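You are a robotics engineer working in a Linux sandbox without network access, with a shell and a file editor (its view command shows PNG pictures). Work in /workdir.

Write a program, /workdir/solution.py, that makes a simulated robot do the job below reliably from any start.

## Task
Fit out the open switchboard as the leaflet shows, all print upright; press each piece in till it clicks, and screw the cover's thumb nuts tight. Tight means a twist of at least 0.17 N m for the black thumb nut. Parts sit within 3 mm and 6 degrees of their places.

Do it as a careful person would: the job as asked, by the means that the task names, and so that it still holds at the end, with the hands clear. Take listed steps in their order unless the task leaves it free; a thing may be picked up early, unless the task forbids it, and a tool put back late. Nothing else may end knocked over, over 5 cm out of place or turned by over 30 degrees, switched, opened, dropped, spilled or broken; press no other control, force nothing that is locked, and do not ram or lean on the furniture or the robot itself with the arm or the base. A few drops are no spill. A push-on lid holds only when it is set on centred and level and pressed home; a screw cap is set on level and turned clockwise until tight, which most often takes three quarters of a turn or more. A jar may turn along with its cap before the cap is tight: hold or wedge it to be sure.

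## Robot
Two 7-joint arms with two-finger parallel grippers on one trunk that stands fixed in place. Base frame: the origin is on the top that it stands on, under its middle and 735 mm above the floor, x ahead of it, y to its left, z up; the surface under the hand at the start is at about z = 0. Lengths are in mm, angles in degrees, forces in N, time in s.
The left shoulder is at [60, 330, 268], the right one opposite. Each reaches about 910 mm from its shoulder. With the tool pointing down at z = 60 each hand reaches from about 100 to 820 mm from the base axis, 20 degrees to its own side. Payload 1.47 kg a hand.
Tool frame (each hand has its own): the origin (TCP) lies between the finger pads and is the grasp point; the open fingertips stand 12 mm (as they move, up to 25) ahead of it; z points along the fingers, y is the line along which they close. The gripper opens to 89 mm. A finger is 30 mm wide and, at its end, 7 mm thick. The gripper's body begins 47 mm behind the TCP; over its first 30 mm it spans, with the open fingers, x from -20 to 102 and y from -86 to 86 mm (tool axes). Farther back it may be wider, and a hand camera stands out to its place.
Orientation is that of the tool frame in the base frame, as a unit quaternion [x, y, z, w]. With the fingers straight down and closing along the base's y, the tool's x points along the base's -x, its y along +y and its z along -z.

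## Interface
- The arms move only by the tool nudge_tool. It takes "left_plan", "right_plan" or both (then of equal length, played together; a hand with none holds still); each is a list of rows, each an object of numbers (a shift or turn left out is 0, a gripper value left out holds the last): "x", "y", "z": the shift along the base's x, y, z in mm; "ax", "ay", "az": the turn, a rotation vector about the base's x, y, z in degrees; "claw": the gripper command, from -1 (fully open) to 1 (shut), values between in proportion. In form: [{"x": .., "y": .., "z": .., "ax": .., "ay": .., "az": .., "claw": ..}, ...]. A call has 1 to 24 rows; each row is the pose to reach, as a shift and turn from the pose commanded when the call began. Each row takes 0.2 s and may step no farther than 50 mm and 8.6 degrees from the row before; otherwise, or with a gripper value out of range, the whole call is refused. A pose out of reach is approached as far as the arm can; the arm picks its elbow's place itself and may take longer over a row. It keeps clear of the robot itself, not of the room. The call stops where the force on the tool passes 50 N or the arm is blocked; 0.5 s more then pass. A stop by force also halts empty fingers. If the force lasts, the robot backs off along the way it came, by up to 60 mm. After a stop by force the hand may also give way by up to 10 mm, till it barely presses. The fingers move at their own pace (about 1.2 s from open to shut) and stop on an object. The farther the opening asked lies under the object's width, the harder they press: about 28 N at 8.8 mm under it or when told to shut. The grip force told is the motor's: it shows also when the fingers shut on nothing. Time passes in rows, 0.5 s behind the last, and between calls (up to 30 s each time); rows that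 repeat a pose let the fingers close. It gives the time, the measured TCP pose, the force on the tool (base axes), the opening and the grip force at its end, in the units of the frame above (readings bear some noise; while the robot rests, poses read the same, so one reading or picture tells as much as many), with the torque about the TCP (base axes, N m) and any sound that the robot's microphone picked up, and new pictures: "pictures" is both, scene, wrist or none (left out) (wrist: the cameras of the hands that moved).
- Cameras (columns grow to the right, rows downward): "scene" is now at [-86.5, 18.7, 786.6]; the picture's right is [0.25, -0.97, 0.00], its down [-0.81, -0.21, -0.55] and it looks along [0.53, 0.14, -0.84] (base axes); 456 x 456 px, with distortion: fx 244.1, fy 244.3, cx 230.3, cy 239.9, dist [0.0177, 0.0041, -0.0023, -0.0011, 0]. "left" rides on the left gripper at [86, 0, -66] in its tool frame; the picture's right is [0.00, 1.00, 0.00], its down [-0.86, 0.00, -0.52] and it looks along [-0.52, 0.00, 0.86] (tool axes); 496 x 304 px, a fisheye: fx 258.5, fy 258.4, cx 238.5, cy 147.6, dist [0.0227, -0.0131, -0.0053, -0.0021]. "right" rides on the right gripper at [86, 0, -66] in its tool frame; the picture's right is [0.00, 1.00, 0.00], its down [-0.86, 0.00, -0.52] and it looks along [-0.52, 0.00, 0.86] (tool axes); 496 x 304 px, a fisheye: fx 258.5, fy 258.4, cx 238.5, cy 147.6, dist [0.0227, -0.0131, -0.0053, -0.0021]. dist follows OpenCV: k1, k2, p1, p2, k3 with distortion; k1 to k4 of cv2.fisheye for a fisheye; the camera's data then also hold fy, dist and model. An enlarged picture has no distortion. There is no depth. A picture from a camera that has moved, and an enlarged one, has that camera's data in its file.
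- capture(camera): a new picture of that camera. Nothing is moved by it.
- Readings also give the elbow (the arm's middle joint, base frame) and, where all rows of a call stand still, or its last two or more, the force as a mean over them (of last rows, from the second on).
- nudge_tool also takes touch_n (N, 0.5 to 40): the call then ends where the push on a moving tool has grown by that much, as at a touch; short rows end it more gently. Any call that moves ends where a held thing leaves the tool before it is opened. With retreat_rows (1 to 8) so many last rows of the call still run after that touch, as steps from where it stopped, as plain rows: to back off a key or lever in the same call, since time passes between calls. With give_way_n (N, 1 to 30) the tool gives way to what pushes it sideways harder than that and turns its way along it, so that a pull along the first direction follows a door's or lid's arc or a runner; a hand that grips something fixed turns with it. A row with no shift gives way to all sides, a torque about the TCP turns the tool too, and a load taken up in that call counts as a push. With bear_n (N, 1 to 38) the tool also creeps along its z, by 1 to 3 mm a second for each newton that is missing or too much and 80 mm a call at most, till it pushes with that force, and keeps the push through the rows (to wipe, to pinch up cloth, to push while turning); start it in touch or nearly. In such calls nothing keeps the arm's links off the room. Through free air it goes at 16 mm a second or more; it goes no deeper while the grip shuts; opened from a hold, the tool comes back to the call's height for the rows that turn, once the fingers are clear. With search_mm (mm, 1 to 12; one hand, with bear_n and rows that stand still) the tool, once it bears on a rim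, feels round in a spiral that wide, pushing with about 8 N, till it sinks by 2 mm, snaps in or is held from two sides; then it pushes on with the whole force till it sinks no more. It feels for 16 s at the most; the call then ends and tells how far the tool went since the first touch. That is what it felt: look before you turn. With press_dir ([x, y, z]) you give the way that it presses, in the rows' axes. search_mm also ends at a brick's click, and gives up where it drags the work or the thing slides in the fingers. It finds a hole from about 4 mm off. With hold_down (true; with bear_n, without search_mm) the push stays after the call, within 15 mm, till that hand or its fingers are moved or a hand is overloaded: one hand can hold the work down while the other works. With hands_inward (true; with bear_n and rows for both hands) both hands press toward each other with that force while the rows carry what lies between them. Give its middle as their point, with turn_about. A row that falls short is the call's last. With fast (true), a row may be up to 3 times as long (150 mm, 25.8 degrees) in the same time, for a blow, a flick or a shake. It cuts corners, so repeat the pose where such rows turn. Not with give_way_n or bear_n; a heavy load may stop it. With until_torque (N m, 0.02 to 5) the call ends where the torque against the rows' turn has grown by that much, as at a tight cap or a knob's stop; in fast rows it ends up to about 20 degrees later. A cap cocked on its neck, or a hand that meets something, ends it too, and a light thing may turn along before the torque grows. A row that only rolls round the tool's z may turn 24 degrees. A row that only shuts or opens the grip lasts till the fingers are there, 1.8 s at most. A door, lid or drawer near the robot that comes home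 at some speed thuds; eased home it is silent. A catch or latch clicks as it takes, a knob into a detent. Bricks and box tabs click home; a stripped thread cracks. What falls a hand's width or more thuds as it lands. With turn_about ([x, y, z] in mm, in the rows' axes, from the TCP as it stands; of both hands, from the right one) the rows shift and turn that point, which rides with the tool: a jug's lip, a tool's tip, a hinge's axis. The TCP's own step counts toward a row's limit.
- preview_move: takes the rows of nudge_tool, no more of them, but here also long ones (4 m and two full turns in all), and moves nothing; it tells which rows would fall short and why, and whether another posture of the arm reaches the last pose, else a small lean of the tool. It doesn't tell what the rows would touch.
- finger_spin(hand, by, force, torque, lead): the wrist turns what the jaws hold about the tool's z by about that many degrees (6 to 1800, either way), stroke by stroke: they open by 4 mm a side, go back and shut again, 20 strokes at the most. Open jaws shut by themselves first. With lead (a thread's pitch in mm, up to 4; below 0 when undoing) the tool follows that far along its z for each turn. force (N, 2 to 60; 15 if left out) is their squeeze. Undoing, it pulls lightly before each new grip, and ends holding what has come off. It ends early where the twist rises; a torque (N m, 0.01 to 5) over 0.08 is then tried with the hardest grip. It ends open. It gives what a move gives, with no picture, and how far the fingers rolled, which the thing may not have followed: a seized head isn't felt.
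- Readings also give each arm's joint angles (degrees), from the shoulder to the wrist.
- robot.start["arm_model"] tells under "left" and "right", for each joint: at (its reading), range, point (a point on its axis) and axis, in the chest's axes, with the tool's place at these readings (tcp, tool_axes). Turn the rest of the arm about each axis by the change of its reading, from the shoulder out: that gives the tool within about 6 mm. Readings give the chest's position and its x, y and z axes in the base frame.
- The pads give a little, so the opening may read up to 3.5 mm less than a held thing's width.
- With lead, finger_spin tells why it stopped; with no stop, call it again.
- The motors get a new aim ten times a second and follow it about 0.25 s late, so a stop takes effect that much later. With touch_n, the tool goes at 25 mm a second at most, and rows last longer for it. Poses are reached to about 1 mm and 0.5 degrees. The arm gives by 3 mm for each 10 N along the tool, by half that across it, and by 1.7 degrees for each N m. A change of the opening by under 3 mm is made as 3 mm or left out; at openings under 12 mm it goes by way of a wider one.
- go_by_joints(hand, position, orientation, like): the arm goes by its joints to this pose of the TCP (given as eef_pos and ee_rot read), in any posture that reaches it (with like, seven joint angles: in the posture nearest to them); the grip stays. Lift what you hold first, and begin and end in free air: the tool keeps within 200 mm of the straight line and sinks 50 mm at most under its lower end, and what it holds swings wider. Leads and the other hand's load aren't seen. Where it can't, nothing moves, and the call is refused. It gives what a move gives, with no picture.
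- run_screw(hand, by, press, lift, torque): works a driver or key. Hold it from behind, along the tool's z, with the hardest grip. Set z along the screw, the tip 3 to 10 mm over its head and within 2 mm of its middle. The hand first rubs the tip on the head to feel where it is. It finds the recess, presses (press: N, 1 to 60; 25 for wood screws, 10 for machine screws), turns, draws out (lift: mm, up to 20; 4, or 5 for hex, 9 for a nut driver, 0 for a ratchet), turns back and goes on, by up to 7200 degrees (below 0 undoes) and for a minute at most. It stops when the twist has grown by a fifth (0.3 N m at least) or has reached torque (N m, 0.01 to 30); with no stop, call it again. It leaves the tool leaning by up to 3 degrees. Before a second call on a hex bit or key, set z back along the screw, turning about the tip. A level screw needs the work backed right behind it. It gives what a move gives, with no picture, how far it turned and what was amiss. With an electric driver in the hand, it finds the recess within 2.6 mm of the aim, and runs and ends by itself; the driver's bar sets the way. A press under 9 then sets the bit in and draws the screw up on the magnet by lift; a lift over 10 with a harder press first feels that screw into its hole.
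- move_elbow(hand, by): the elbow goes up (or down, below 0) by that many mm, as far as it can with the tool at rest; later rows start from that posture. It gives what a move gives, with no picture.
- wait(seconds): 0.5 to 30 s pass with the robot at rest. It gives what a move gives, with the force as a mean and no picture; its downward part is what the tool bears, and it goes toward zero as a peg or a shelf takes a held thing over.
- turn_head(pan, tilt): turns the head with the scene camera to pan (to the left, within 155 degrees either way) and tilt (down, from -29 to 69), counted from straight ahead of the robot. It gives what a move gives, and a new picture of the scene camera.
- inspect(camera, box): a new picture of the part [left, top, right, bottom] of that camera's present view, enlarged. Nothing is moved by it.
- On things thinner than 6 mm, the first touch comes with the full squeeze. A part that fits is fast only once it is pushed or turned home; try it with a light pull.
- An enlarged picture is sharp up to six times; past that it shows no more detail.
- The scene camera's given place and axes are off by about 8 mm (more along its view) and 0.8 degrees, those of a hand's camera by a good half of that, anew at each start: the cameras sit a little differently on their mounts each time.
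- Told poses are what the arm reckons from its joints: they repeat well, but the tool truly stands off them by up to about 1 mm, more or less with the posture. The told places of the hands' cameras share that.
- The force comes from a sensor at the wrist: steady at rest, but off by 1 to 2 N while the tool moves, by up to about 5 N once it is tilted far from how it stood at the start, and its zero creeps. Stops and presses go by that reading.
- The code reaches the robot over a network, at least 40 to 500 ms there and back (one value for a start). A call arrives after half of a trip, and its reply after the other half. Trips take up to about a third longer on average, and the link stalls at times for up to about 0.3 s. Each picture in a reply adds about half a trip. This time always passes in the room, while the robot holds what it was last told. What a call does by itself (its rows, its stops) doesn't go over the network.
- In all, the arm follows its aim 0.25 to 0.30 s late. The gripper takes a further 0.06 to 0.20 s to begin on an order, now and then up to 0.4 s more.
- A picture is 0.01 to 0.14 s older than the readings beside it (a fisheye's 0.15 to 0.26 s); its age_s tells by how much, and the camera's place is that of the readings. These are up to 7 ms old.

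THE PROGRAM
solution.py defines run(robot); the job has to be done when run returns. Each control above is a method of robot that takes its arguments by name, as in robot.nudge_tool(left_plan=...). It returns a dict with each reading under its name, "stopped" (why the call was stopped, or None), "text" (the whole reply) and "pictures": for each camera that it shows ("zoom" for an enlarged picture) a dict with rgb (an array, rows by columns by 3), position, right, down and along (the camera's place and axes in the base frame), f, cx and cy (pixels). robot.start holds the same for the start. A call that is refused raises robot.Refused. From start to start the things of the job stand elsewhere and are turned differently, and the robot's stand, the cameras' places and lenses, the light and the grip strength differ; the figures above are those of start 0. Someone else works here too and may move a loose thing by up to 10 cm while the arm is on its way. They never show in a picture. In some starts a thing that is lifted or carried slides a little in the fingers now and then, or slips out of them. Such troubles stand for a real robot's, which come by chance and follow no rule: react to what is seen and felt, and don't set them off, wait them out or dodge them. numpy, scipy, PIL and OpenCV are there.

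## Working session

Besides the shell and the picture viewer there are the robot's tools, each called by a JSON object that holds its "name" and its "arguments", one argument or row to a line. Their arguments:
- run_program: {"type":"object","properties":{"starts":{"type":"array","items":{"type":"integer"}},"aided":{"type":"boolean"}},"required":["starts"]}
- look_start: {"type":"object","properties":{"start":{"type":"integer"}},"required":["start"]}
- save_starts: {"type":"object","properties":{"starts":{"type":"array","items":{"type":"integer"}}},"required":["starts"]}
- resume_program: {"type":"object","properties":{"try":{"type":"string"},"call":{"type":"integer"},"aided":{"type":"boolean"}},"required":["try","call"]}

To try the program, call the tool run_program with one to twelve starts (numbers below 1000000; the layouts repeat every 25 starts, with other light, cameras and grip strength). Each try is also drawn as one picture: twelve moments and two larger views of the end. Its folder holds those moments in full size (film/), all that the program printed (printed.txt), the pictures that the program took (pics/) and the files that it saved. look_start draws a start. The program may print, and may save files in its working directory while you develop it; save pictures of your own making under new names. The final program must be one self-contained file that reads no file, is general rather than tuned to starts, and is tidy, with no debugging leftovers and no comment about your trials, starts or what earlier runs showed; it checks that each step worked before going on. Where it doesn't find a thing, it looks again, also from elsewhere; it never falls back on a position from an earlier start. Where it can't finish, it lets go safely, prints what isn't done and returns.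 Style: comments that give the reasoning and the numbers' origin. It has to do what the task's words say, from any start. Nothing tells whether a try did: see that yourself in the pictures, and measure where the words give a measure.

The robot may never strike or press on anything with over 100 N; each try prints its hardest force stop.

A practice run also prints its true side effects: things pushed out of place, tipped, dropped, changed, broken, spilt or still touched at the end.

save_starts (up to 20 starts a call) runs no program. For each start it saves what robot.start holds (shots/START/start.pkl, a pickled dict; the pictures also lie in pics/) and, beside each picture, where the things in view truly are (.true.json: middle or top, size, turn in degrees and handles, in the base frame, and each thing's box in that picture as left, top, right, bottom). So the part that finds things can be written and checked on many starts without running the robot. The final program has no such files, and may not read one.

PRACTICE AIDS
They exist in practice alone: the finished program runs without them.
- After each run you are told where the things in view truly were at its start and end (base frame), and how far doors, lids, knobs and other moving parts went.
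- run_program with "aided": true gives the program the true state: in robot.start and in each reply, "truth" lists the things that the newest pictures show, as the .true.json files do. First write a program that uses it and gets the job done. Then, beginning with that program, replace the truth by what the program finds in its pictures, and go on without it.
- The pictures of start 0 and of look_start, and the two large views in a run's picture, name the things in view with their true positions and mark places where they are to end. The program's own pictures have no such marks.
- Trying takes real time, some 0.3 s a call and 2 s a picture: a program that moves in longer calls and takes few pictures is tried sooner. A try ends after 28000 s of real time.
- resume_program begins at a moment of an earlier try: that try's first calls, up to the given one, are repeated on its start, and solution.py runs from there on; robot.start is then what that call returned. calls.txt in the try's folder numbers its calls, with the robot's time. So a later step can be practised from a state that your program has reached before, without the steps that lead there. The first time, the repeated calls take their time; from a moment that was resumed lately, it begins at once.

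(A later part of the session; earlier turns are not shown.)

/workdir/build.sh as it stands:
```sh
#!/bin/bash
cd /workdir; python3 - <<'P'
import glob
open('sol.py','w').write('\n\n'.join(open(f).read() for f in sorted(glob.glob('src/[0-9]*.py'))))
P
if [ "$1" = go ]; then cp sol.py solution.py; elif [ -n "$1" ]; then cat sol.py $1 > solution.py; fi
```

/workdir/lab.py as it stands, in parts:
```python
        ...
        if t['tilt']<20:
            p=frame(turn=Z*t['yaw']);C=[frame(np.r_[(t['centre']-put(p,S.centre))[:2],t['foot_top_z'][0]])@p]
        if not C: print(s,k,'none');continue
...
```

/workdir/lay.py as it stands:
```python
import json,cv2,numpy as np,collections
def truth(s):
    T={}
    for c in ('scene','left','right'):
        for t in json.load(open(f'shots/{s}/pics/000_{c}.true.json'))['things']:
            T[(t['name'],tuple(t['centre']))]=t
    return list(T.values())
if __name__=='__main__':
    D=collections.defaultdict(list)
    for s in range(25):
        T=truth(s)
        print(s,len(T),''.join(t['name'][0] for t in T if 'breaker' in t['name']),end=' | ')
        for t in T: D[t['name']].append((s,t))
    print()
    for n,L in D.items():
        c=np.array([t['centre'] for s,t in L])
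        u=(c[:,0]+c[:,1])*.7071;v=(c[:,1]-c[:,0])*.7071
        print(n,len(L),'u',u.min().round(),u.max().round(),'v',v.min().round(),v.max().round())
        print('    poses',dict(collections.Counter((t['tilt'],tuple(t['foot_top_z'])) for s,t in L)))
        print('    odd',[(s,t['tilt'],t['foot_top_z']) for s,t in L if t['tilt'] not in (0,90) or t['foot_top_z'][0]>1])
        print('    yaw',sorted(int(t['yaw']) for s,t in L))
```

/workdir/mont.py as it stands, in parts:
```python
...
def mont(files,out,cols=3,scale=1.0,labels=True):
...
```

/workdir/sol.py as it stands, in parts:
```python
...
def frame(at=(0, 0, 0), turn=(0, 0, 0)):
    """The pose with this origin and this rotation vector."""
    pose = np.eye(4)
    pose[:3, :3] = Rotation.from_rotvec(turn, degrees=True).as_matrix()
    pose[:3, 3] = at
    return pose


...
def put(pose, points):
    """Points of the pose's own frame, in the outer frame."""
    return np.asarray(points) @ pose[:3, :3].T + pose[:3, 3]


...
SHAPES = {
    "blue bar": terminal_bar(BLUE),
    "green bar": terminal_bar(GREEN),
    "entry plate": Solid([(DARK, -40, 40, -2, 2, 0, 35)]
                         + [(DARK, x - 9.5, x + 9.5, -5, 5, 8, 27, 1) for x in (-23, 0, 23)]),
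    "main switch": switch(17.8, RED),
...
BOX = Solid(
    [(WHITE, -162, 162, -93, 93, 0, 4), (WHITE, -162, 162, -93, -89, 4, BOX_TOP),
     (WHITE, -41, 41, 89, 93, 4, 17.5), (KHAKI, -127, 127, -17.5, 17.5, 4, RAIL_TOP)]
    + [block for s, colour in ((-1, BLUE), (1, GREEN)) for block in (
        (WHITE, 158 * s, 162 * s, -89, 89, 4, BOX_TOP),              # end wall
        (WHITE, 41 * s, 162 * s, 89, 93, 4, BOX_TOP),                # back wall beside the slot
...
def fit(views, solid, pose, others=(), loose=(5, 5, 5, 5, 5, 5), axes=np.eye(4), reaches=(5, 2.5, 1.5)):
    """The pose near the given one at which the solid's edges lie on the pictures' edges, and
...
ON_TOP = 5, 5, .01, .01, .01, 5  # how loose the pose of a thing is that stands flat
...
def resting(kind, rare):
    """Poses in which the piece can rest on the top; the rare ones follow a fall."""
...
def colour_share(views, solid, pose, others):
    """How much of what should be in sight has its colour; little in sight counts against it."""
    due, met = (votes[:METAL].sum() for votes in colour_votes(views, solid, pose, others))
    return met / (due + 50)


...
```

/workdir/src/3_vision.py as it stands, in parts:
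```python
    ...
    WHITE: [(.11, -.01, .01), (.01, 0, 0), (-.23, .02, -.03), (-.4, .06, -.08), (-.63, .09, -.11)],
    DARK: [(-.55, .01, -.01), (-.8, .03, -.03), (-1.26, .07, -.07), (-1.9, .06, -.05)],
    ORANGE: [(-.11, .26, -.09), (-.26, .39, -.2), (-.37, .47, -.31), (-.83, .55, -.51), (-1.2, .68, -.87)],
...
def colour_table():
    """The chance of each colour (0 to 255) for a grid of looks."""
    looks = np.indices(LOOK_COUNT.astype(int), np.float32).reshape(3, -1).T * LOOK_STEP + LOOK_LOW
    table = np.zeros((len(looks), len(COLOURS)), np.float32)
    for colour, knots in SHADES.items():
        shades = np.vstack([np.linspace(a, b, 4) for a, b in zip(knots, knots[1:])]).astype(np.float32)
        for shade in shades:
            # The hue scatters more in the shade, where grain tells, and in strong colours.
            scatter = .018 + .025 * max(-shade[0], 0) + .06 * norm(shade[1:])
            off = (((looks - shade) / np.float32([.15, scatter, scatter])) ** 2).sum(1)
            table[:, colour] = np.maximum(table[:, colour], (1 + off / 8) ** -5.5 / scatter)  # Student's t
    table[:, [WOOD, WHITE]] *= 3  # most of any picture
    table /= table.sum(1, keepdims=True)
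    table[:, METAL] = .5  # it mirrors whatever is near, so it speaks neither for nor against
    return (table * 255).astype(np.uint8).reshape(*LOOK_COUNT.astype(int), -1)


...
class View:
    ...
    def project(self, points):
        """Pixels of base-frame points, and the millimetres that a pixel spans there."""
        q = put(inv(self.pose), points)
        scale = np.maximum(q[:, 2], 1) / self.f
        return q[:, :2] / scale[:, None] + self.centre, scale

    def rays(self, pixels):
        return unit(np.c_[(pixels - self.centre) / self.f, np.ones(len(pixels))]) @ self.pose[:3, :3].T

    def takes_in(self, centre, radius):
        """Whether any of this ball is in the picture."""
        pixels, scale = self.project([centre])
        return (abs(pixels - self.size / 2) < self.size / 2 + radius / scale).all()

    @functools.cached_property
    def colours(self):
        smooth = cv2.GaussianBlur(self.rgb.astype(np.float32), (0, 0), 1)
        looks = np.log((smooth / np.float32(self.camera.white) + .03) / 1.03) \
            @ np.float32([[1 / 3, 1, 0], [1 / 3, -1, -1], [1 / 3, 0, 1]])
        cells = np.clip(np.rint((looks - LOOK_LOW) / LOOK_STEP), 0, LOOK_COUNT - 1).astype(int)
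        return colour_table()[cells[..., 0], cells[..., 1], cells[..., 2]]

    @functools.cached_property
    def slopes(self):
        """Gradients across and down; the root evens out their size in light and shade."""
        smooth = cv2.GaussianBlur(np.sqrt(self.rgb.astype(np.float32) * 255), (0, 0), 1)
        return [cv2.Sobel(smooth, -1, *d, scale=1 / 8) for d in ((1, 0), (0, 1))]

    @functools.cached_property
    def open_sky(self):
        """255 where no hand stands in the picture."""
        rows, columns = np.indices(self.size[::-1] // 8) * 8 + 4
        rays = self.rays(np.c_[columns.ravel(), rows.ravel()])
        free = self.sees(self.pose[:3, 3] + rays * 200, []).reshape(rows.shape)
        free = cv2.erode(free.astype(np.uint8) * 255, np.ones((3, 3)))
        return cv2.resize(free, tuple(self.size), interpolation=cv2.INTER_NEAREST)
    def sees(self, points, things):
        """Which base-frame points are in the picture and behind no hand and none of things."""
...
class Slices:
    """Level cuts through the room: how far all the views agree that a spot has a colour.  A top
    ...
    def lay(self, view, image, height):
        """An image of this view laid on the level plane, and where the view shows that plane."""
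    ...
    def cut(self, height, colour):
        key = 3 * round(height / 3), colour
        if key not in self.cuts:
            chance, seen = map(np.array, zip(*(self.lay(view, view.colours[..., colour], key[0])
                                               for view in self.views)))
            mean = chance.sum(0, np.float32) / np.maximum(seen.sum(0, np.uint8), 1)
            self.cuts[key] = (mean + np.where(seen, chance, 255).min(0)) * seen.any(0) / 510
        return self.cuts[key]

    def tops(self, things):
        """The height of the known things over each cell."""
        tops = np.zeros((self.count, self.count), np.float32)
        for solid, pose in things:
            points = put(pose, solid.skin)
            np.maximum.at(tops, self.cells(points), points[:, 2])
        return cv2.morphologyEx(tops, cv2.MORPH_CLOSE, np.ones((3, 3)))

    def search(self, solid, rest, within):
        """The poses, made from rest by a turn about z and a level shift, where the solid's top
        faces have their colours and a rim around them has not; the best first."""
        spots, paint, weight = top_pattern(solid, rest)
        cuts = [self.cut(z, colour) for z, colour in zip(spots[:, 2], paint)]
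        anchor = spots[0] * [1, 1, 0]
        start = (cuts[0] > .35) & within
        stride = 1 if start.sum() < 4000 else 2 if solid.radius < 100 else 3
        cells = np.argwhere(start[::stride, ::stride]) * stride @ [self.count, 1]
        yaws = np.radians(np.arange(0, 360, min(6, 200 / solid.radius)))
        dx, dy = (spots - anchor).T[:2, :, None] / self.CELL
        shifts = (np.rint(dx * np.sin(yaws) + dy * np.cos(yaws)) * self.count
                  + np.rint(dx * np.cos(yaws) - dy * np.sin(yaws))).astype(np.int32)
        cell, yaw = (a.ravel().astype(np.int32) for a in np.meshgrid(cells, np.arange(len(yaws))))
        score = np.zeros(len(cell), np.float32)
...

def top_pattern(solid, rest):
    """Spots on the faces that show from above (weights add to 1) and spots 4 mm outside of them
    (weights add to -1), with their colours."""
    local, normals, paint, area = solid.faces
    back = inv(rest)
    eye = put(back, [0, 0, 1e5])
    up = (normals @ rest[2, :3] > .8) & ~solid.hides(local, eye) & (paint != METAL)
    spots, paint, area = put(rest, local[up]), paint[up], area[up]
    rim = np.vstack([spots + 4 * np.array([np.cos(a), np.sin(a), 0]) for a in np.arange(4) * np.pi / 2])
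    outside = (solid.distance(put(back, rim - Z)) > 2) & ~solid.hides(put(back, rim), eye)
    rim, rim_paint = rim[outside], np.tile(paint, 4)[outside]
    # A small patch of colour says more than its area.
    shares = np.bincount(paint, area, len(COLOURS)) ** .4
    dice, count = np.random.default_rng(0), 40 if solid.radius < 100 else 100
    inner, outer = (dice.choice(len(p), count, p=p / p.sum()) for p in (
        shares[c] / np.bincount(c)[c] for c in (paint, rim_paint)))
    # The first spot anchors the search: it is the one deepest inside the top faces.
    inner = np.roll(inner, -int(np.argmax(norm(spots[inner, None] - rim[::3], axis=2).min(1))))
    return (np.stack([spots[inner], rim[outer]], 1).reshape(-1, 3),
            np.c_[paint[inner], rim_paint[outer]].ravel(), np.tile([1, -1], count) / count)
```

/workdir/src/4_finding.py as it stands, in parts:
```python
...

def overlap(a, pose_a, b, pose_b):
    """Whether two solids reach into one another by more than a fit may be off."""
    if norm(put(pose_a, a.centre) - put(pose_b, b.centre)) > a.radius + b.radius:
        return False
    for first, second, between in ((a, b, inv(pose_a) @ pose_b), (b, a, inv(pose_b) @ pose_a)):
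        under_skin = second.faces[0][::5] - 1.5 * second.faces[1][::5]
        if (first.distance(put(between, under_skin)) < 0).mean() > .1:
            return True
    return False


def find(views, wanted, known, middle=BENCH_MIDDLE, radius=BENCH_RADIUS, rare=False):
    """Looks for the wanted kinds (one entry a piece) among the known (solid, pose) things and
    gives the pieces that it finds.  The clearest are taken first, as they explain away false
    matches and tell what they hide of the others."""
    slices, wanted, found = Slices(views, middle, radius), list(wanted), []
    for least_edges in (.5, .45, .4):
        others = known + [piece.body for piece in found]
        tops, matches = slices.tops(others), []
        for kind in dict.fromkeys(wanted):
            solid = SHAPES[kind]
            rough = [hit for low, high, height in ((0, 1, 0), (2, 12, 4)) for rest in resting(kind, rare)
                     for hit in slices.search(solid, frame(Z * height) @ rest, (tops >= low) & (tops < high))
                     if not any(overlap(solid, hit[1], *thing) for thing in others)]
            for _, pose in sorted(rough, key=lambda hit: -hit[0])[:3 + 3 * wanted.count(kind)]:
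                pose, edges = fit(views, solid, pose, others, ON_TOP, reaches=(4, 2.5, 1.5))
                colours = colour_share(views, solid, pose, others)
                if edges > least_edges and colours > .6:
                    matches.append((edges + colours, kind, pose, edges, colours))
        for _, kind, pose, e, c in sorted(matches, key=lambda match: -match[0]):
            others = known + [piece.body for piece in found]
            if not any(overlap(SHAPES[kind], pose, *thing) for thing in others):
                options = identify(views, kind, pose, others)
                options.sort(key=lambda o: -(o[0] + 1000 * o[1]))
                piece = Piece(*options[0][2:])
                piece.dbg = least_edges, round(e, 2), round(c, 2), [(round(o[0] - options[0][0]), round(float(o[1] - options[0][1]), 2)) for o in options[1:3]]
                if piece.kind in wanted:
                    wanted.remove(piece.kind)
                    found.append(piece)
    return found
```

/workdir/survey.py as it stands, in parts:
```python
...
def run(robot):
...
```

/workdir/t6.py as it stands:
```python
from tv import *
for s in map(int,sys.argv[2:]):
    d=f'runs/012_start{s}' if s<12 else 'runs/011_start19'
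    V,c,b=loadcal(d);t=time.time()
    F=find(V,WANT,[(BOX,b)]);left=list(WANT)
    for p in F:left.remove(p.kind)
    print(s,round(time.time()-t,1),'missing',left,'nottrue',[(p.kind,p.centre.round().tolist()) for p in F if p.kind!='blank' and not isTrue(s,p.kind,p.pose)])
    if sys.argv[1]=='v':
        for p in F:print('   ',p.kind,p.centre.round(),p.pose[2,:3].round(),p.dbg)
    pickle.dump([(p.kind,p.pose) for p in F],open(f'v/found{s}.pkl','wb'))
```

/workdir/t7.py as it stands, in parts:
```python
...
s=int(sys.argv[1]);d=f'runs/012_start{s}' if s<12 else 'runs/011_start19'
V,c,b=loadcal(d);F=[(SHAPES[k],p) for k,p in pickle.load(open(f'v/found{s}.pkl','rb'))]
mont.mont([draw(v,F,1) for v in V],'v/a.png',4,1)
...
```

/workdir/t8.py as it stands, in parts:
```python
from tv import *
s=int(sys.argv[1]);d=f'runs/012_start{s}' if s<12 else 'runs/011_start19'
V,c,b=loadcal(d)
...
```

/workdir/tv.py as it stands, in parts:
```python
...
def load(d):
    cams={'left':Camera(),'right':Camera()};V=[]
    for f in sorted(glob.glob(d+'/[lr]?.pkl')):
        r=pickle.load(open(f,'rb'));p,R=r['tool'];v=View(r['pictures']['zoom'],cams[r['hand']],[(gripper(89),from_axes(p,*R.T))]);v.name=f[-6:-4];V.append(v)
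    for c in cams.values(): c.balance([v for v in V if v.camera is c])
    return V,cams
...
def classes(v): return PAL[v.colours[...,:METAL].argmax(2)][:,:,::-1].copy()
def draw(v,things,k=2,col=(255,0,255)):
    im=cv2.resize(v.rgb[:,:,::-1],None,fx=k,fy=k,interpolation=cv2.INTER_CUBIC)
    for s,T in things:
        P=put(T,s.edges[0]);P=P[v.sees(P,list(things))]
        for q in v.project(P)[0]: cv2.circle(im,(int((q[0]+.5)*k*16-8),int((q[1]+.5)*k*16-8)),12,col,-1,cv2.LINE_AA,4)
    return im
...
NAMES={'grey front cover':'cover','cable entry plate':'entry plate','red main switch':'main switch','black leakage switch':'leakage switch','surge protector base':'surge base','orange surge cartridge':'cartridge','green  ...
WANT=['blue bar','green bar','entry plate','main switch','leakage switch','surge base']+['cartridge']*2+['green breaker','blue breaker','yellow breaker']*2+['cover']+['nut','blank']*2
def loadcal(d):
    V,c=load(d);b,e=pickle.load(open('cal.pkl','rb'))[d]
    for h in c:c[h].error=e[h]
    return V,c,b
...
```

View /workdir/v/a.png

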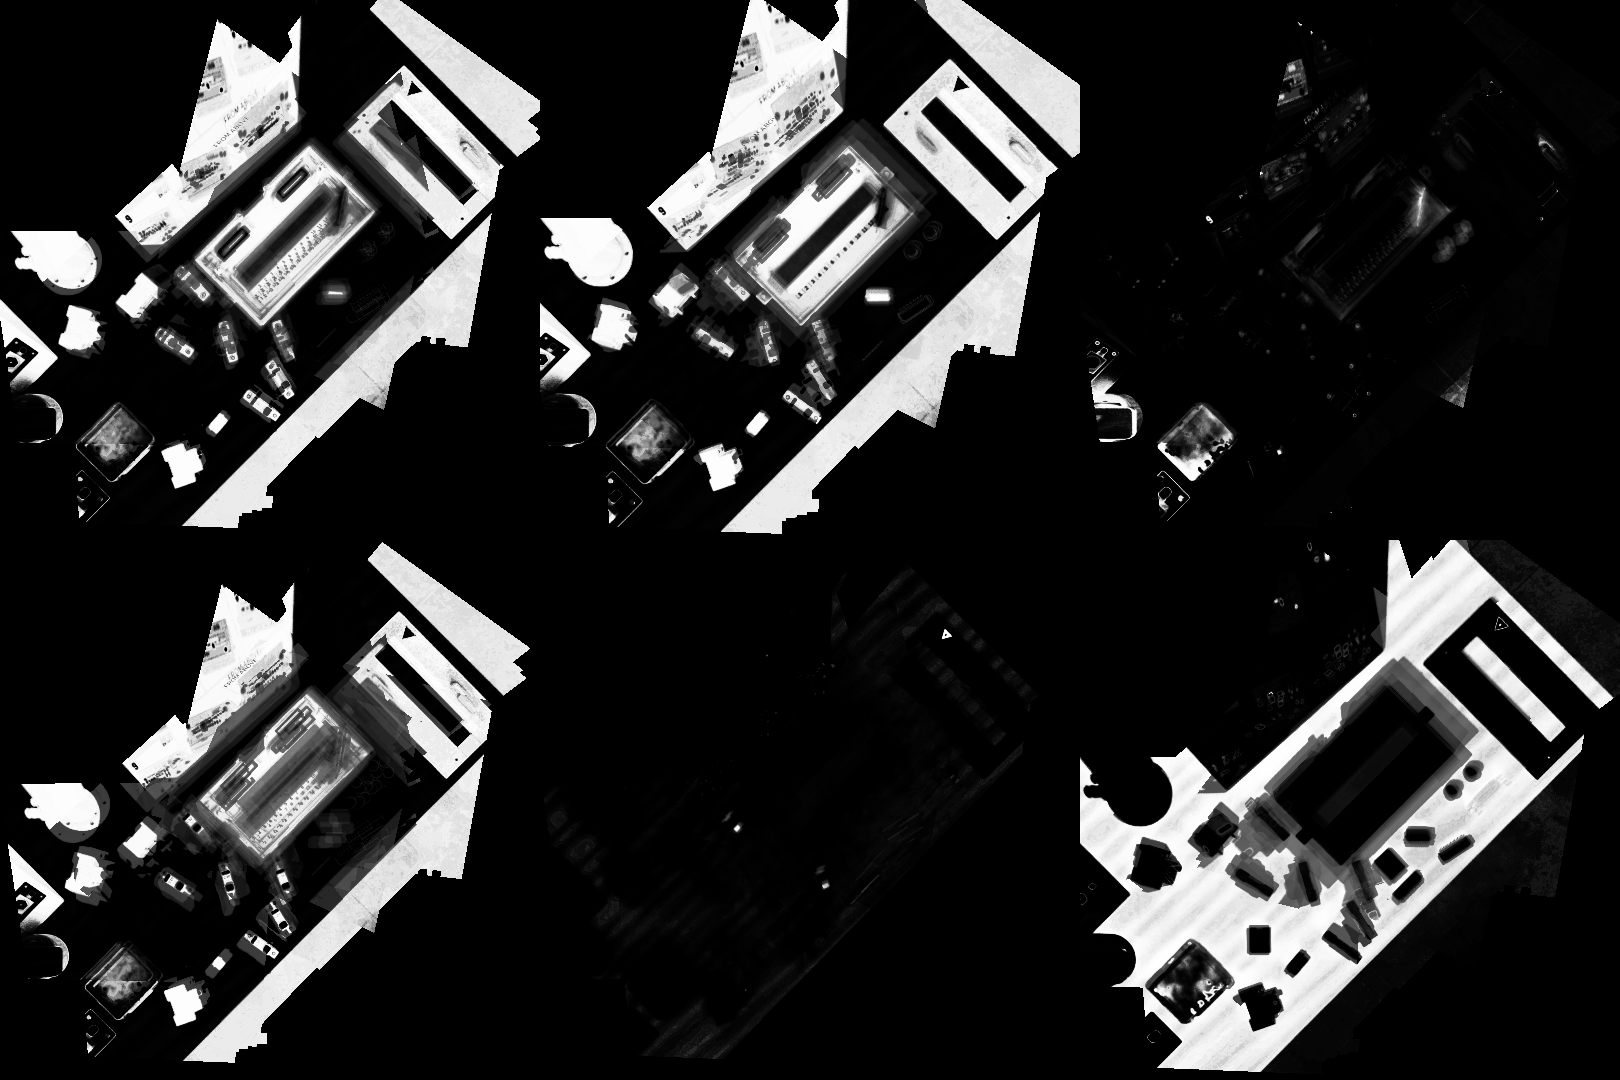

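```bash
cd /workdir && python3 - <<'P'
s=open('src/3_vision.py').read()
s=s.replace('''            self.cuts[key] = (mean + np.where(seen, chance, 255).min(0)) * seen.any(0) / 510
''','''            least = np.where(seen, chance, 255).min(0)
            self.cuts[key] = np.where(seen.any(0), (mean + least) / 510, np.float32(.49))
''')
a=s.index("        start = (cuts[0] > .35) & within");b=s.index("def top_pattern")
s=s[:a]+'''        # Where a disc wider than the piece has its colour all over, it can't stand out.
        start = (cuts[0] > .5).astype(np.uint8)
        disc = cv2.getStructuringElement(cv2.MORPH_ELLIPSE, (45, 45))
        start = (start > cv2.morphologyEx(start, cv2.MORPH_OPEN, disc)) & within
        stride = 1 if start.sum() < 2000 else 2
        cells = np.argwhere(start[::stride, ::stride]) * stride @ [self.count, 1]
        yaws = np.radians(np.arange(0, 360, min(6, 250 / solid.radius)))
        dx, dy = (spots - anchor).T[:2, :, None] / self.CELL
        shifts = (np.rint(dx * np.sin(yaws) + dy * np.cos(yaws)) * self.count
                  + np.rint(dx * np.cos(yaws) - dy * np.sin(yaws))).astype(np.int32)
        cell, yaw = (a.ravel().astype(np.int32) for a in np.meshgrid(cells, np.arange(len(yaws))))
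        score = np.zeros(len(cell), np.float32)
        for k, cut in enumerate(cuts):
            score += weight[k] * cut.take(cell + shifts[k][yaw], mode="clip")
            if k % 16 == 15 and len(score) > 8000:  # drop the hopeless early
                keep = np.argpartition(-score, len(score) // 3)[:len(score) // 3]
                cell, yaw, score = cell[keep], yaw[keep], score[keep]
        facing = np.exp(1j * yaws[yaw])
        origin = complex(*self.corner) + self.CELL * (cell % self.count + 1j * (cell // self.count)) \\
            - facing * complex(*anchor[:2])
        middle = origin + facing * complex(*put(rest, solid.centre)[:2])
        poses = []
        while len(poses) < 8 and score.max(initial=0) > .15:
            k = score.argmax()
            poses.append((score[k], frame([origin[k].real, origin[k].imag, 0], Z * np.degrees(yaws[yaw[k]])) @ rest))
            score[(abs(middle - middle[k]) < solid.radius / 3) & (abs(facing - facing[k]) < .7)] = 0
        return poses


'''+s[b:]
s=s.replace('''spots + 4 * np.array([np.cos(a), np.sin(a), 0]) for a in np.arange(4) * np.pi / 2])''','''spots + (2.5 + solid.step / 2) * way for way in (X, Y, -X, -Y)])''').replace("and spots 4 mm outside of them","and spots just outside of them")
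open('src/3_vision.py','w').write(s)
s=open('src/4_finding.py').read()
s=s.replace("[:3 + 3 * wanted.count(kind)]","[:6 + 3 * wanted.count(kind)]")
open('src/4_finding.py','w').write(s)
P
./build.sh; (python3 t6.py q 0 1 2 3 4 5 > v/o1.txt & python3 t6.py q 6 7 8 9 10 11 19 > v/o2.txt; wait; cat v/o1.txt v/o2.txt)
```

```text
0 22.7 missing ['entry plate', 'surge base', 'green breaker'] nottrue [('nut', [546.0, 66.0, 8.0])]
1 15.2 missing ['entry plate', 'nut'] nottrue []
2 16.3 missing ['entry plate', 'nut'] nottrue [('nut', [665.0, 308.0, 8.0]), ('surge base', [129.0, 192.0, 18.0])]
3 14.2 missing ['nut'] nottrue [('entry plate', [142.0, 2.0, 17.0])]
4 15.5 missing [] nottrue [('nut', [609.0, 267.0, 9.0]), ('entry plate', [-10.0, 29.0, 18.0]), ('surge base', [194.0, 335.0, 18.0])]
5 16.9 missing ['entry plate', 'nut'] nottrue []
6 16.2 missing [] nottrue [('nut', [677.0, 357.0, 8.0]), ('nut', [151.0, -113.0, 9.0]), ('entry plate', [0.0, 28.0, 18.0]), ('blue bar', [114.0, -187.0, 6.0])]
7 15.4 missing ['entry plate', 'yellow breaker'] nottrue [('nut', [717.0, 375.0, 8.0]), ('surge base', [208.0, 253.0, 18.0])]
8 16.2 missing ['entry plate', 'yellow breaker'] nottrue [('nut', [714.0, 365.0, 8.0]), ('nut', [152.0, -113.0, 8.0])]
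9 16.8 missing ['entry plate', 'yellow breaker'] nottrue [('blue bar', [553.0, 109.0, 5.0]), ('nut', [708.0, 243.0, 9.0])]
10 13.2 missing ['entry plate'] nottrue [('nut', [320.0, 394.0, 8.0])]
11 14.4 missing ['entry plate', 'yellow breaker', 'yellow breaker'] nottrue [('nut', [663.0, 187.0, 8.0]), ('blue bar', [113.0, -150.0, 6.0])]
19 13.3 missing ['yellow breaker'] nottrue [('nut', [658.0, 322.0, 8.0])]
```

```bash
cd /workdir && cat > t9.py <<'P'
# for each true thing that was missed: what do the scores say at the best pose near truth
from tv import *
ims=[]
for s in map(int,sys.argv[1:]):
    d=f'runs/012_start{s}' if s<12 else 'runs/011_start19'
    V,c,b=loadcal(d);F=pickle.load(open(f'v/found{s}.pkl','rb'));K=[(BOX,b)]+[(SHAPES[k],p) for k,p in F]
    for t in truth(s):
        kind=NAMES[t['name']];so=SHAPES[kind]
        if any(k==kind and norm(put(p,so.centre)-t['centre'])<5 for k,p in F):continue
        S=Slices(V,t['centre'],70);O=[k for k in K if norm(put(k[1],k[0].centre)-t['centre'])>20]
        best=[]
        for rest in resting(kind,False):
            for yaw in range(0,360,15):
                p=frame(Z*t['foot_top_z'][0],Z*yaw)@rest;cc=put(p,so.centre)
                if abs(cc[2]-t['centre'][2])>2.5:continue
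                p[:2,3]+=(t['centre']-cc)[:2];p,e=fit(V,so,p,O,ON_TOP);best.append((e,p))
        if not best: print(s,kind,'no rest',t['centre']);continue
        e,p=max(best,key=lambda x:x[0])
        H=[(round(float(sc),2),round(norm(put(q,so.centre)-t['centre']))) for rest in resting(kind,False) for sc,q in S.search(so,frame(Z*t['foot_top_z'][0])@rest,True)[:2]]
        print(s,kind,t['centre'],'edges',round(e,2),'col',round(colour_share(V,so,p,O),2),H)
        vs=sorted((v for v in V if v.sees(np.array([t['centre']]),[])[0]),key=lambda v:norm(v.project([t['centre']])[0]-248))[:2]
        for v in vs:
            x,y=np.clip(v.project([t['centre']])[0][0].astype(int),70,426);ims+=[draw(v,[(so,p)],2)[2*y-140:2*y+140,2*x-140:2*x+140],cv2.resize(classes(v)[y-70:y+70,x-70:x+70],None,fx=2,fy=2)]
mont.mont(ims,'v/a.png',8,.85)
P
python3 t9.py 0 2 3 7 8 9 11
```

```text
0 entry plate [647.0, 258.0, 17.0] edges 0.68 col 0.71 [(0.32, 3), (0.26, 10), (0.32, 13), (0.29, 12)]
0 surge base [202.0, 191.0, 18.0] edges 0.61 col 0.89 [(0.3, 12), (0.29, 99), (0.62, 10), (0.59, 1), (0.7, 2), (0.68, 11)]
0 green breaker [293.0, 225.0, 38.0] edges 0.79 col 0.87 [(0.63, 2), (0.37, 24), (0.24, 66), (0.23, 78), (0.26, 31), (0.26, 78)]
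2 entry plate [730.0, 241.0, 17.0] edges 0.6 col 0.68 [(0.34, 5), (0.33, 6), (0.4, 12), (0.38, 12)]
2 surge base [134.0, 181.0, 18.0] edges 0.63 col 0.93 [(0.35, 14), (0.28, 14), (0.65, 11), (0.59, 1), (0.67, 12), (0.59, 6)]
2 nut [545.0, 224.0, 9.0] edges 0.72 col 0.68 [(0.52, 3), (0.52, 3)]
3 entry plate [726.0, 403.0, 17.0] edges 0.54 col 0.78 [(0.19, 4), (0.16, 7), (0.41, 13), (0.39, 13)]
7 entry plate [621.0, 425.0, 21.0] edges 0.62 col 0.88 [(0.26, 1), (0.25, 4), (0.5, 16), (0.48, 14)]
7 surge base [217.0, 245.0, 18.0] edges 0.59 col 0.88 [(0.32, 33), (0.29, 21), (0.62, 12), (0.58, 1), (0.68, 10), (0.57, 15)]
7 yellow breaker [506.0, 158.0, 38.0] edges 0.76 col 0.75 [(0.49, 1), (0.3, 6), (0.33, 60), (0.31, 82), (0.36, 71), (0.32, 66)]
8 entry plate [701.0, 272.0, 17.0] edges 0.57 col 0.59 [(0.17, 7), (0.29, 12), (0.27, 13)]
8 yellow breaker [383.0, 244.0, 39.0] edges 0.7 col 0.85 [(0.35, 2), (0.28, 10), (0.4, 61), (0.38, 53), (0.38, 64), (0.36, 69)]
8 nut [423.0, 174.0, 9.0] edges 0.74 col 0.7 [(0.43, 1), (0.42, 1)]
9 entry plate [827.0, 361.0, 17.0] edges 0.57 col 0.74 [(0.47, 11), (0.41, 7), (0.5, 13), (0.49, 13)]
9 yellow breaker [330.0, 295.0, 38.0] edges 0.75 col 0.84 [(0.45, 1), (0.31, 60), (0.36, 60), (0.35, 56), (0.35, 62), (0.35, 44)]
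9 blue bar [559.0, 107.0, 5.0] edges 0.73 col 0.91 [(0.5, 6), (0.46, 18), (0.84, 4), (0.81, 4)]
11 entry plate [650.0, 292.0, 17.0] edges 0.59 col 0.7 [(0.17, 1), (0.36, 12), (0.33, 15)]
11 yellow breaker [391.0, 119.0, 38.0] edges 0.65 col 0.86 [(0.36, 25), (0.34, 63), (0.42, 66), (0.42, 68), (0.45, 54), (0.41, 66)]
11 yellow breaker [334.0, 241.0, 38.0] edges 0.71 col 0.87 [(0.41, 2), (0.31, 24), (0.32, 87), (0.31, 72), (0.29, 79), (0.27, 65)]
11 blue bar [492.0, 184.0, 5.0] edges 0.66 col 0.93 [(0.36, 8), (0.35, 6), (0.53, 3), (0.48, 8)]
```

View /workdir/v/a.png

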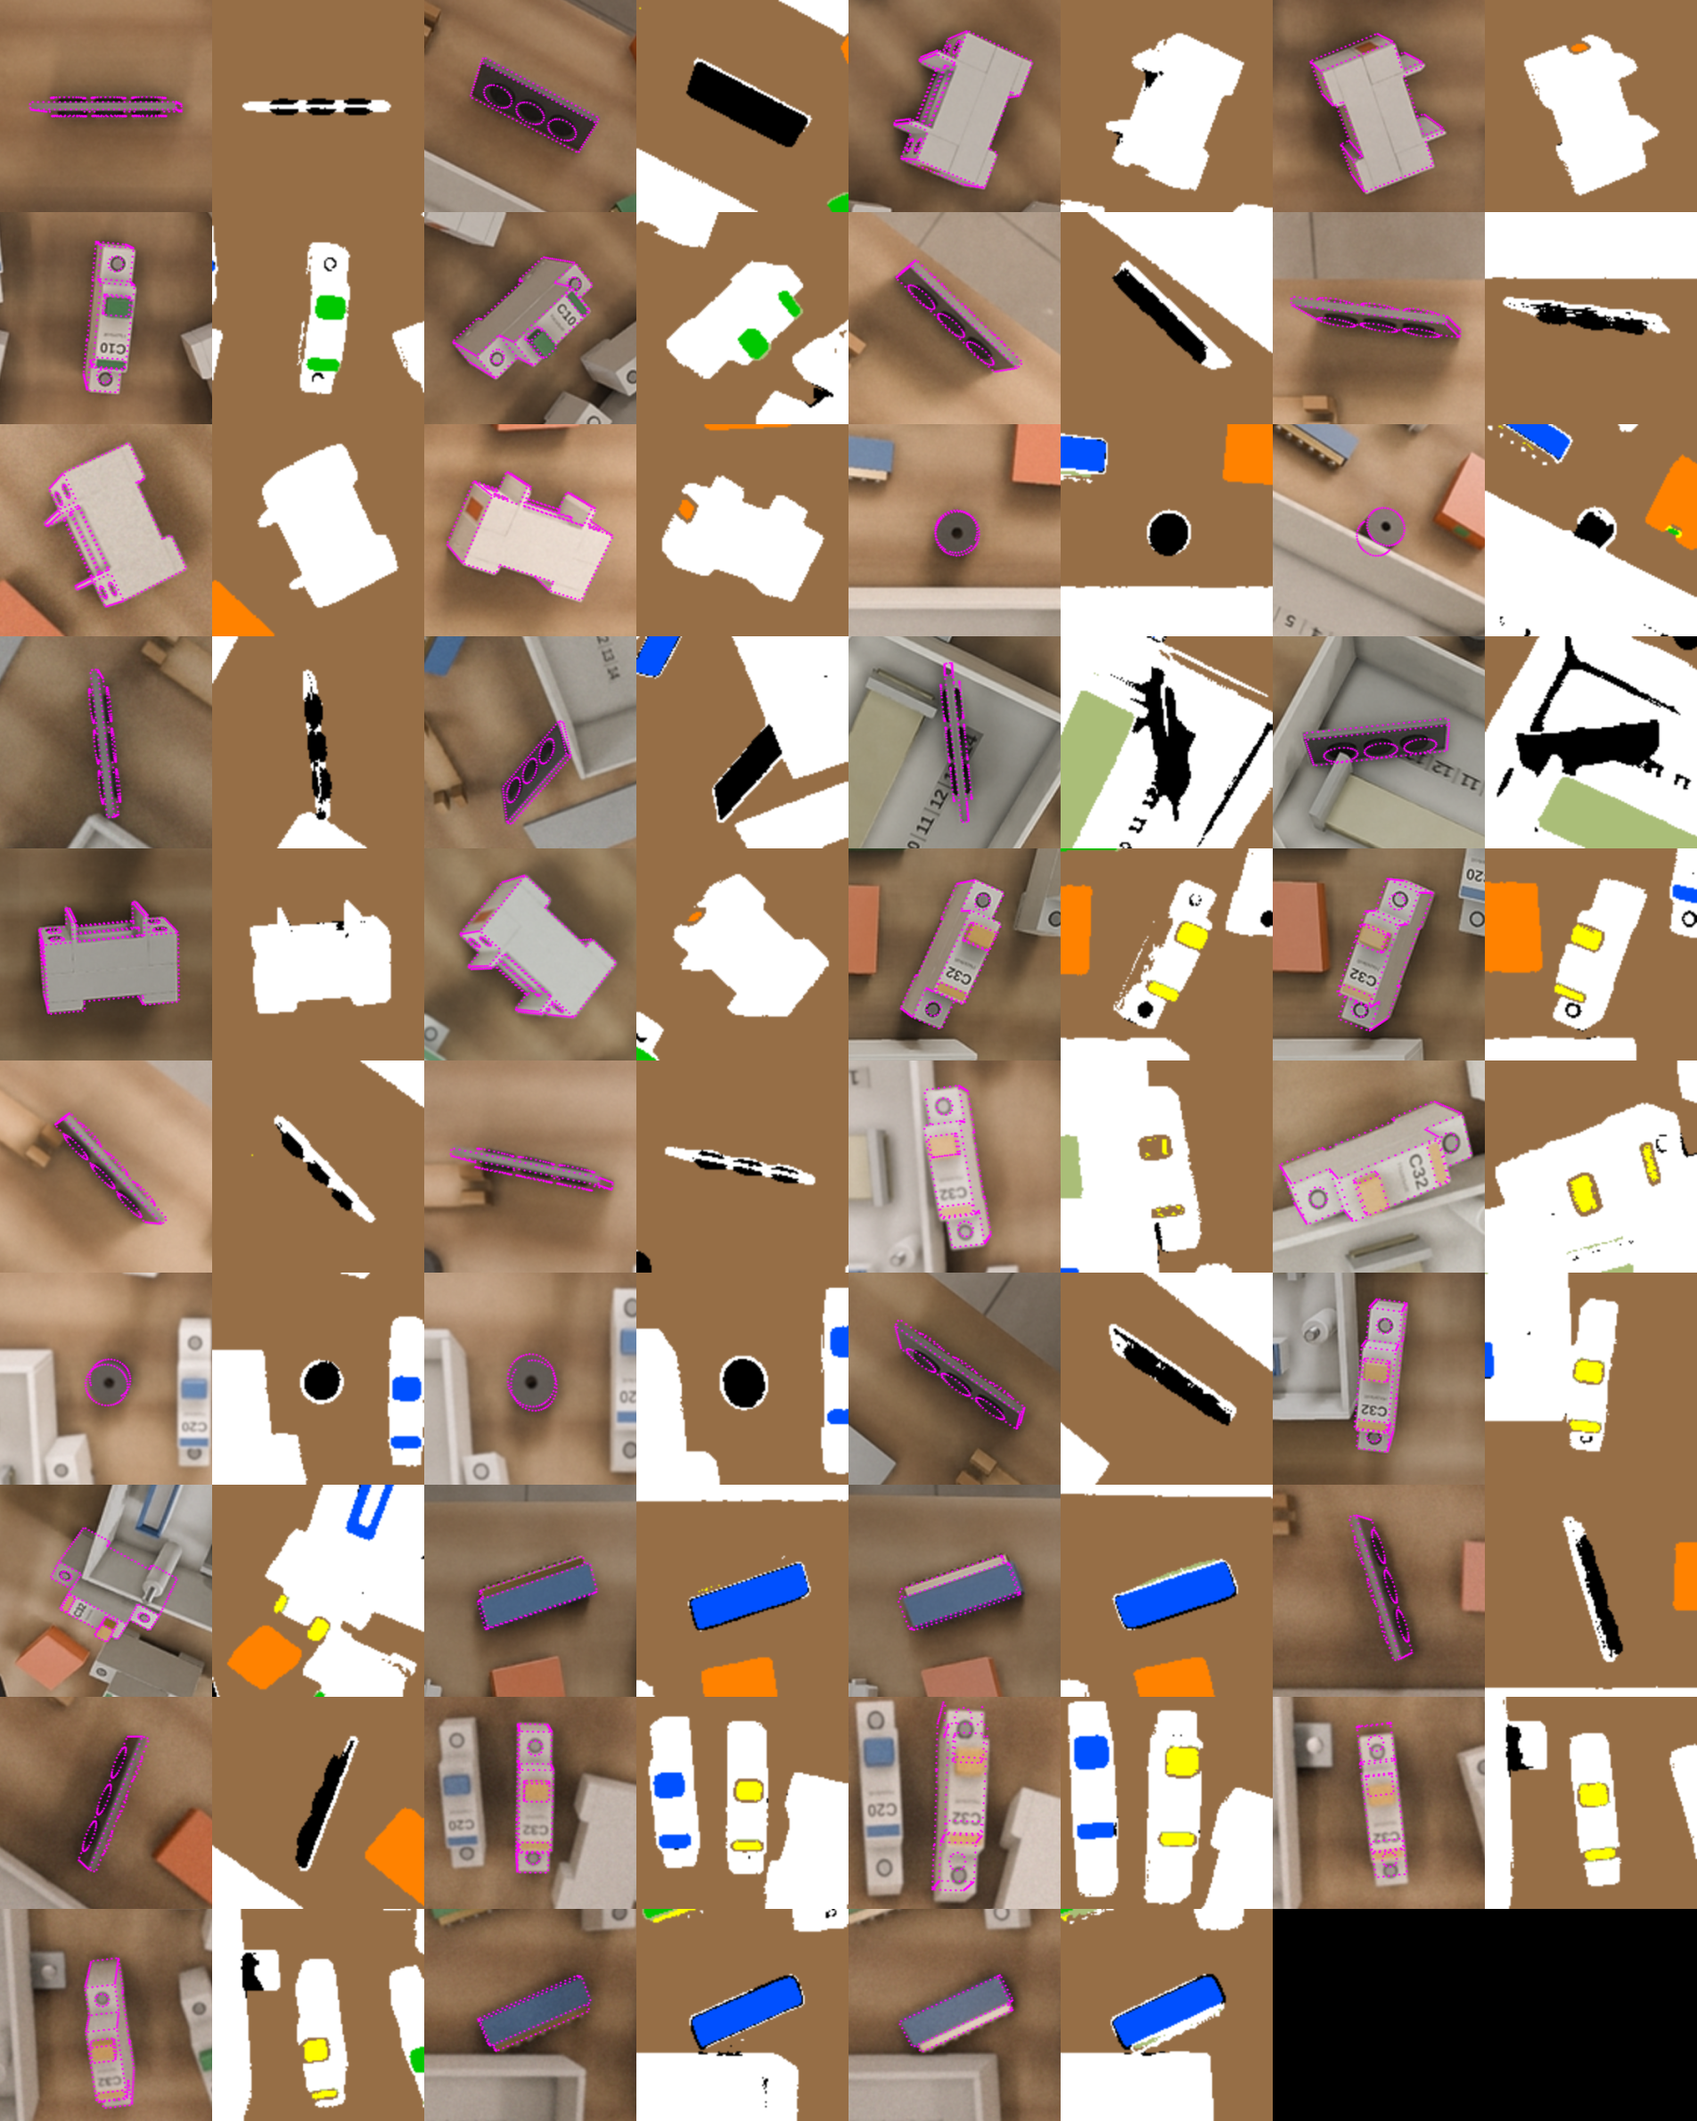

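```bash
cd /workdir && python3 - <<'P'
s=open('src/3_vision.py').read()
s=s.replace("DARK: [(-.55, .01, -.01)","DARK: [(-.45, .01, -.01)")
s=s.replace('''    table[:, [WOOD, WHITE]] *= 3  # most of any picture
    table /= table.sum(1, keepdims=True)
''','''    table /= table.max(1, keepdims=True)  # so a look that two colours share counts for both
''').replace('"""The chance of each colour (0 to 255) for a grid of looks."""','"""How well each colour suits (0 to 255) a grid of looks."""')
s=s.replace('''        poses = []
        while len(poses) < 8 and score.max(initial=0) > .15:
            k = score.argmax()
''','''        poses, hits = [], np.zeros(len(score))
        while len(poses) < 10 and score.max(initial=0) > .15:
            k = score.argmax()
''').replace('''            score[(abs(middle - middle[k]) < solid.radius / 3) & (abs(facing - facing[k]) < .7)] = 0
''','''            near = abs(middle - middle[k]) < max(solid.radius / 2, 15)
            hits += near
            score[near & (abs(facing - facing[k]) < .7) | (hits > 1)] = 0  # two turns for one place
''')
open('src/3_vision.py','w').write(s)
s=open('src/4_finding.py').read()
s=s.replace("for _, pose in sorted(rough, key=lambda hit: -hit[0])[:6 + 3 * wanted.count(kind)]:","for _, pose in rough:\n                if colour_share(views, solid, pose, others) < .5:\n                    continue")
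open('src/4_finding.py','w').write(s)
P
./build.sh; (python3 t6.py q 0 1 2 3 4 5 > v/o1.txt & python3 t6.py q 6 7 8 9 10 11 19 > v/o2.txt; wait; cat v/o1.txt v/o2.txt)
```

```text
0 77.3 missing ['green breaker', 'yellow breaker'] nottrue [('nut', [546.0, 66.0, 8.0]), ('surge base', [206.0, 202.0, 18.0])]
1 34.7 missing ['nut'] nottrue []
2 40.2 missing [] nottrue [('nut', [665.0, 308.0, 8.0]), ('surge base', [129.0, 192.0, 18.0])]
3 47.9 missing ['nut'] nottrue [('entry plate', [145.0, 5.0, 17.0])]
4 51.8 missing [] nottrue [('nut', [609.0, 267.0, 9.0]), ('surge base', [194.0, 335.0, 18.0]), ('entry plate', [-2.0, 29.0, 17.0])]
5 55.6 missing ['nut'] nottrue [('entry plate', [144.0, 3.0, 17.0])]
6 57.4 missing [] nottrue [('nut', [677.0, 357.0, 8.0]), ('nut', [153.0, -115.0, 9.0]), ('blue bar', [114.0, -187.0, 6.0])]
7 45.2 missing [] nottrue [('nut', [717.0, 375.0, 8.0]), ('yellow breaker', [504.0, 163.0, 37.0]), ('entry plate', [208.0, 5.0, 17.0])]
8 34.4 missing [] nottrue [('nut', [714.0, 365.0, 8.0]), ('nut', [152.0, -113.0, 8.0]), ('entry plate', [139.0, 0.0, 17.0])]
9 37.6 missing [] nottrue [('nut', [708.0, 243.0, 9.0])]
10 46.3 missing [] nottrue [('nut', [320.0, 394.0, 8.0])]
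11 42.5 missing [] nottrue [('nut', [663.0, 187.0, 8.0]), ('entry plate', [336.0, 636.0, 5.0]), ('blue bar', [114.0, -150.0, 6.0])]
19 43.6 missing [] nottrue [('nut', [658.0, 322.0, 8.0])]
```

```bash
cd /workdir && python3 - <<'P'
s=open('src/3_vision.py').read()
a=s.index("        # Where a disc wider than the piece");b=s.index("        stride = 1 if")
s=s[:a]+"        start = (cuts[0] > .3) & within\n"+s[b:]
s=s.replace('''    def tops(self, things):''','''    @functools.cached_property
    def bare(self):
        """Where some view sees the wooden top."""
        wood = np.max([self.lay(view, view.colours[..., WOOD], 0)[0] for view in self.views], 0)
        return cv2.morphologyEx(wood, cv2.MORPH_OPEN, self.disc(4)) > 200

    def disc(self, radius):
        return cv2.getStructuringElement(cv2.MORPH_ELLIPSE, (2 * int(radius / self.CELL) + 1,) * 2)

    def grown(self, cells, radius):
        """The cells within this distance of the given ones."""
        return cv2.distanceTransform(np.uint8(~cells), cv2.DIST_L2, 5) * self.CELL <= radius

    def tops(self, things):''')
open('src/3_vision.py','w').write(s)
s=open('src/4_finding.py').read()
a=s.index("        tops, matches = slices.tops(others), []");b=s.index("        for _, kind, pose, e, c in sorted")
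s=s[:a]+'''        tops, matches = slices.tops(others), []
        # Whatever covers a disc of 90 mm is no small piece: the floor, a leaflet, a tray.
        large = slices.grown(~slices.grown(slices.bare | slices.grown(tops > 0, 30), 45), 58)
        levels = (0, (tops == 0) & ~large), (4, (tops > 2) & (tops < 12))  # the top, the box's floor
        for kind, (height, within) in itertools.product(dict.fromkeys(wanted), levels):
            solid = SHAPES[kind]
            for rest in resting(kind, rare):
                for score, pose in slices.search(solid, frame(Z * height) @ rest, within):
                    near = [thing for thing in others if gap(solid, pose, *thing) < 60]
                    if any(overlap(solid, pose, *thing) for thing in near) \\
                            or colour_share(views, solid, pose, near) < .5:
                        continue
                    pose, edges = fit(views, solid, pose, near, ON_TOP, reaches=(4, 2.5, 1.5))
                    colours = colour_share(views, solid, pose, near)
                    LOG.append((kind, height, score, edges, colours, put(pose, solid.centre)))
                    if edges > least_edges and colours > .6:
                        matches.append((edges + colours, kind, pose, edges, colours))
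'''+s[b:]
s=s.replace('''def overlap(a, pose_a, b, pose_b):
    """Whether two solids reach into one another by more than a fit may be off."""
    if norm(put(pose_a, a.centre) - put(pose_b, b.centre)) > a.radius + b.radius:
''','''LOG = []
def gap(a, pose_a, b, pose_b):
    """The least that two solids can be apart, by the balls around them."""
    return norm(put(pose_a, a.centre) - put(pose_b, b.centre)) - a.radius - b.radius


def overlap(a, pose_a, b, pose_b):
    """Whether two solids reach into one another by more than a fit may be off."""
    if gap(a, pose_a, b, pose_b) > 0:
''')
open('src/4_finding.py','w').write(s)
P
./build.sh; cat > t10.py <<'P'
from tv import *
import cProfile,pstats,sol
V,c,b=loadcal('runs/012_start0')
cProfile.run('F=find(V,WANT,[(BOX,b)])','v/prof');pstats.Stats('v/prof').sort_stats('cumtime').print_stats(14)
print(len(F),len(sol.LOG))
L=np.array([l[1:5] for l in sol.LOG]);print('in box',(L[:,0]>0).sum(),'scores of good',np.sort(L[L[:,2]>.55,1]),'all',np.percentile(L[:,1],[10,30,50,70,90]))
P
python3 t10.py | cut -c1-220 | grep -v '^$'
```

```text
Sat Dec 26 14:11:21 2026    v/prof
         13866510 function calls (13866338 primitive calls) in 35.139 seconds
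   Ordered by: cumulative time
   List reduced from 253 to 14 due to restriction <14>
   ncalls  tottime  percall  cumtime  percall filename:lineno(function)
        1    0.000    0.000   35.149   35.149 {built-in method builtins.exec}
        1    0.002    0.002   35.148   35.148 <string>:1(<module>)
        1    0.026    0.026   35.147   35.147 /workdir/sol.py:698(find)
      711    2.246    0.003   17.358    0.024 /workdir/sol.py:390(fit)
    11709    1.699    0.000   13.152    0.001 /workdir/sol.py:358(edge_clues)
    29553    1.752    0.000   12.223    0.000 /workdir/sol.py:344(sees)
     1486    1.284    0.001   10.231    0.007 /workdir/sol.py:432(colour_votes)
     1435    0.011    0.000    9.765    0.007 /workdir/sol.py:675(colour_share)
   628162    6.009    0.000    6.009    0.000 {method 'reduce' of 'numpy.ufunc' objects}
    51469    4.071    0.000    5.996    0.000 /workdir/sol.py:129(hides)
      110    1.817    0.017    4.874    0.044 /workdir/sol.py:505(search)
   202249    0.983    0.000    3.802    0.000 /workdir/sol.py:50(unit)
    86763    0.898    0.000    2.293    0.000 /workdir/sol.py:307(project)
16 660
in box 324 scores of good [0.37 0.37 0.37 0.56 0.57 0.57 0.58 0.6  0.62 0.66 0.68 0.68 0.68 0.68 0.69 0.7  0.7  0.71 0.71 0.72 0.75 0.77 0.79 0.8  0.8  0.83 0.84 0.85 0.86 0.86 0.89] all [0.28 0.36 0.41 0.48 0.59]
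```

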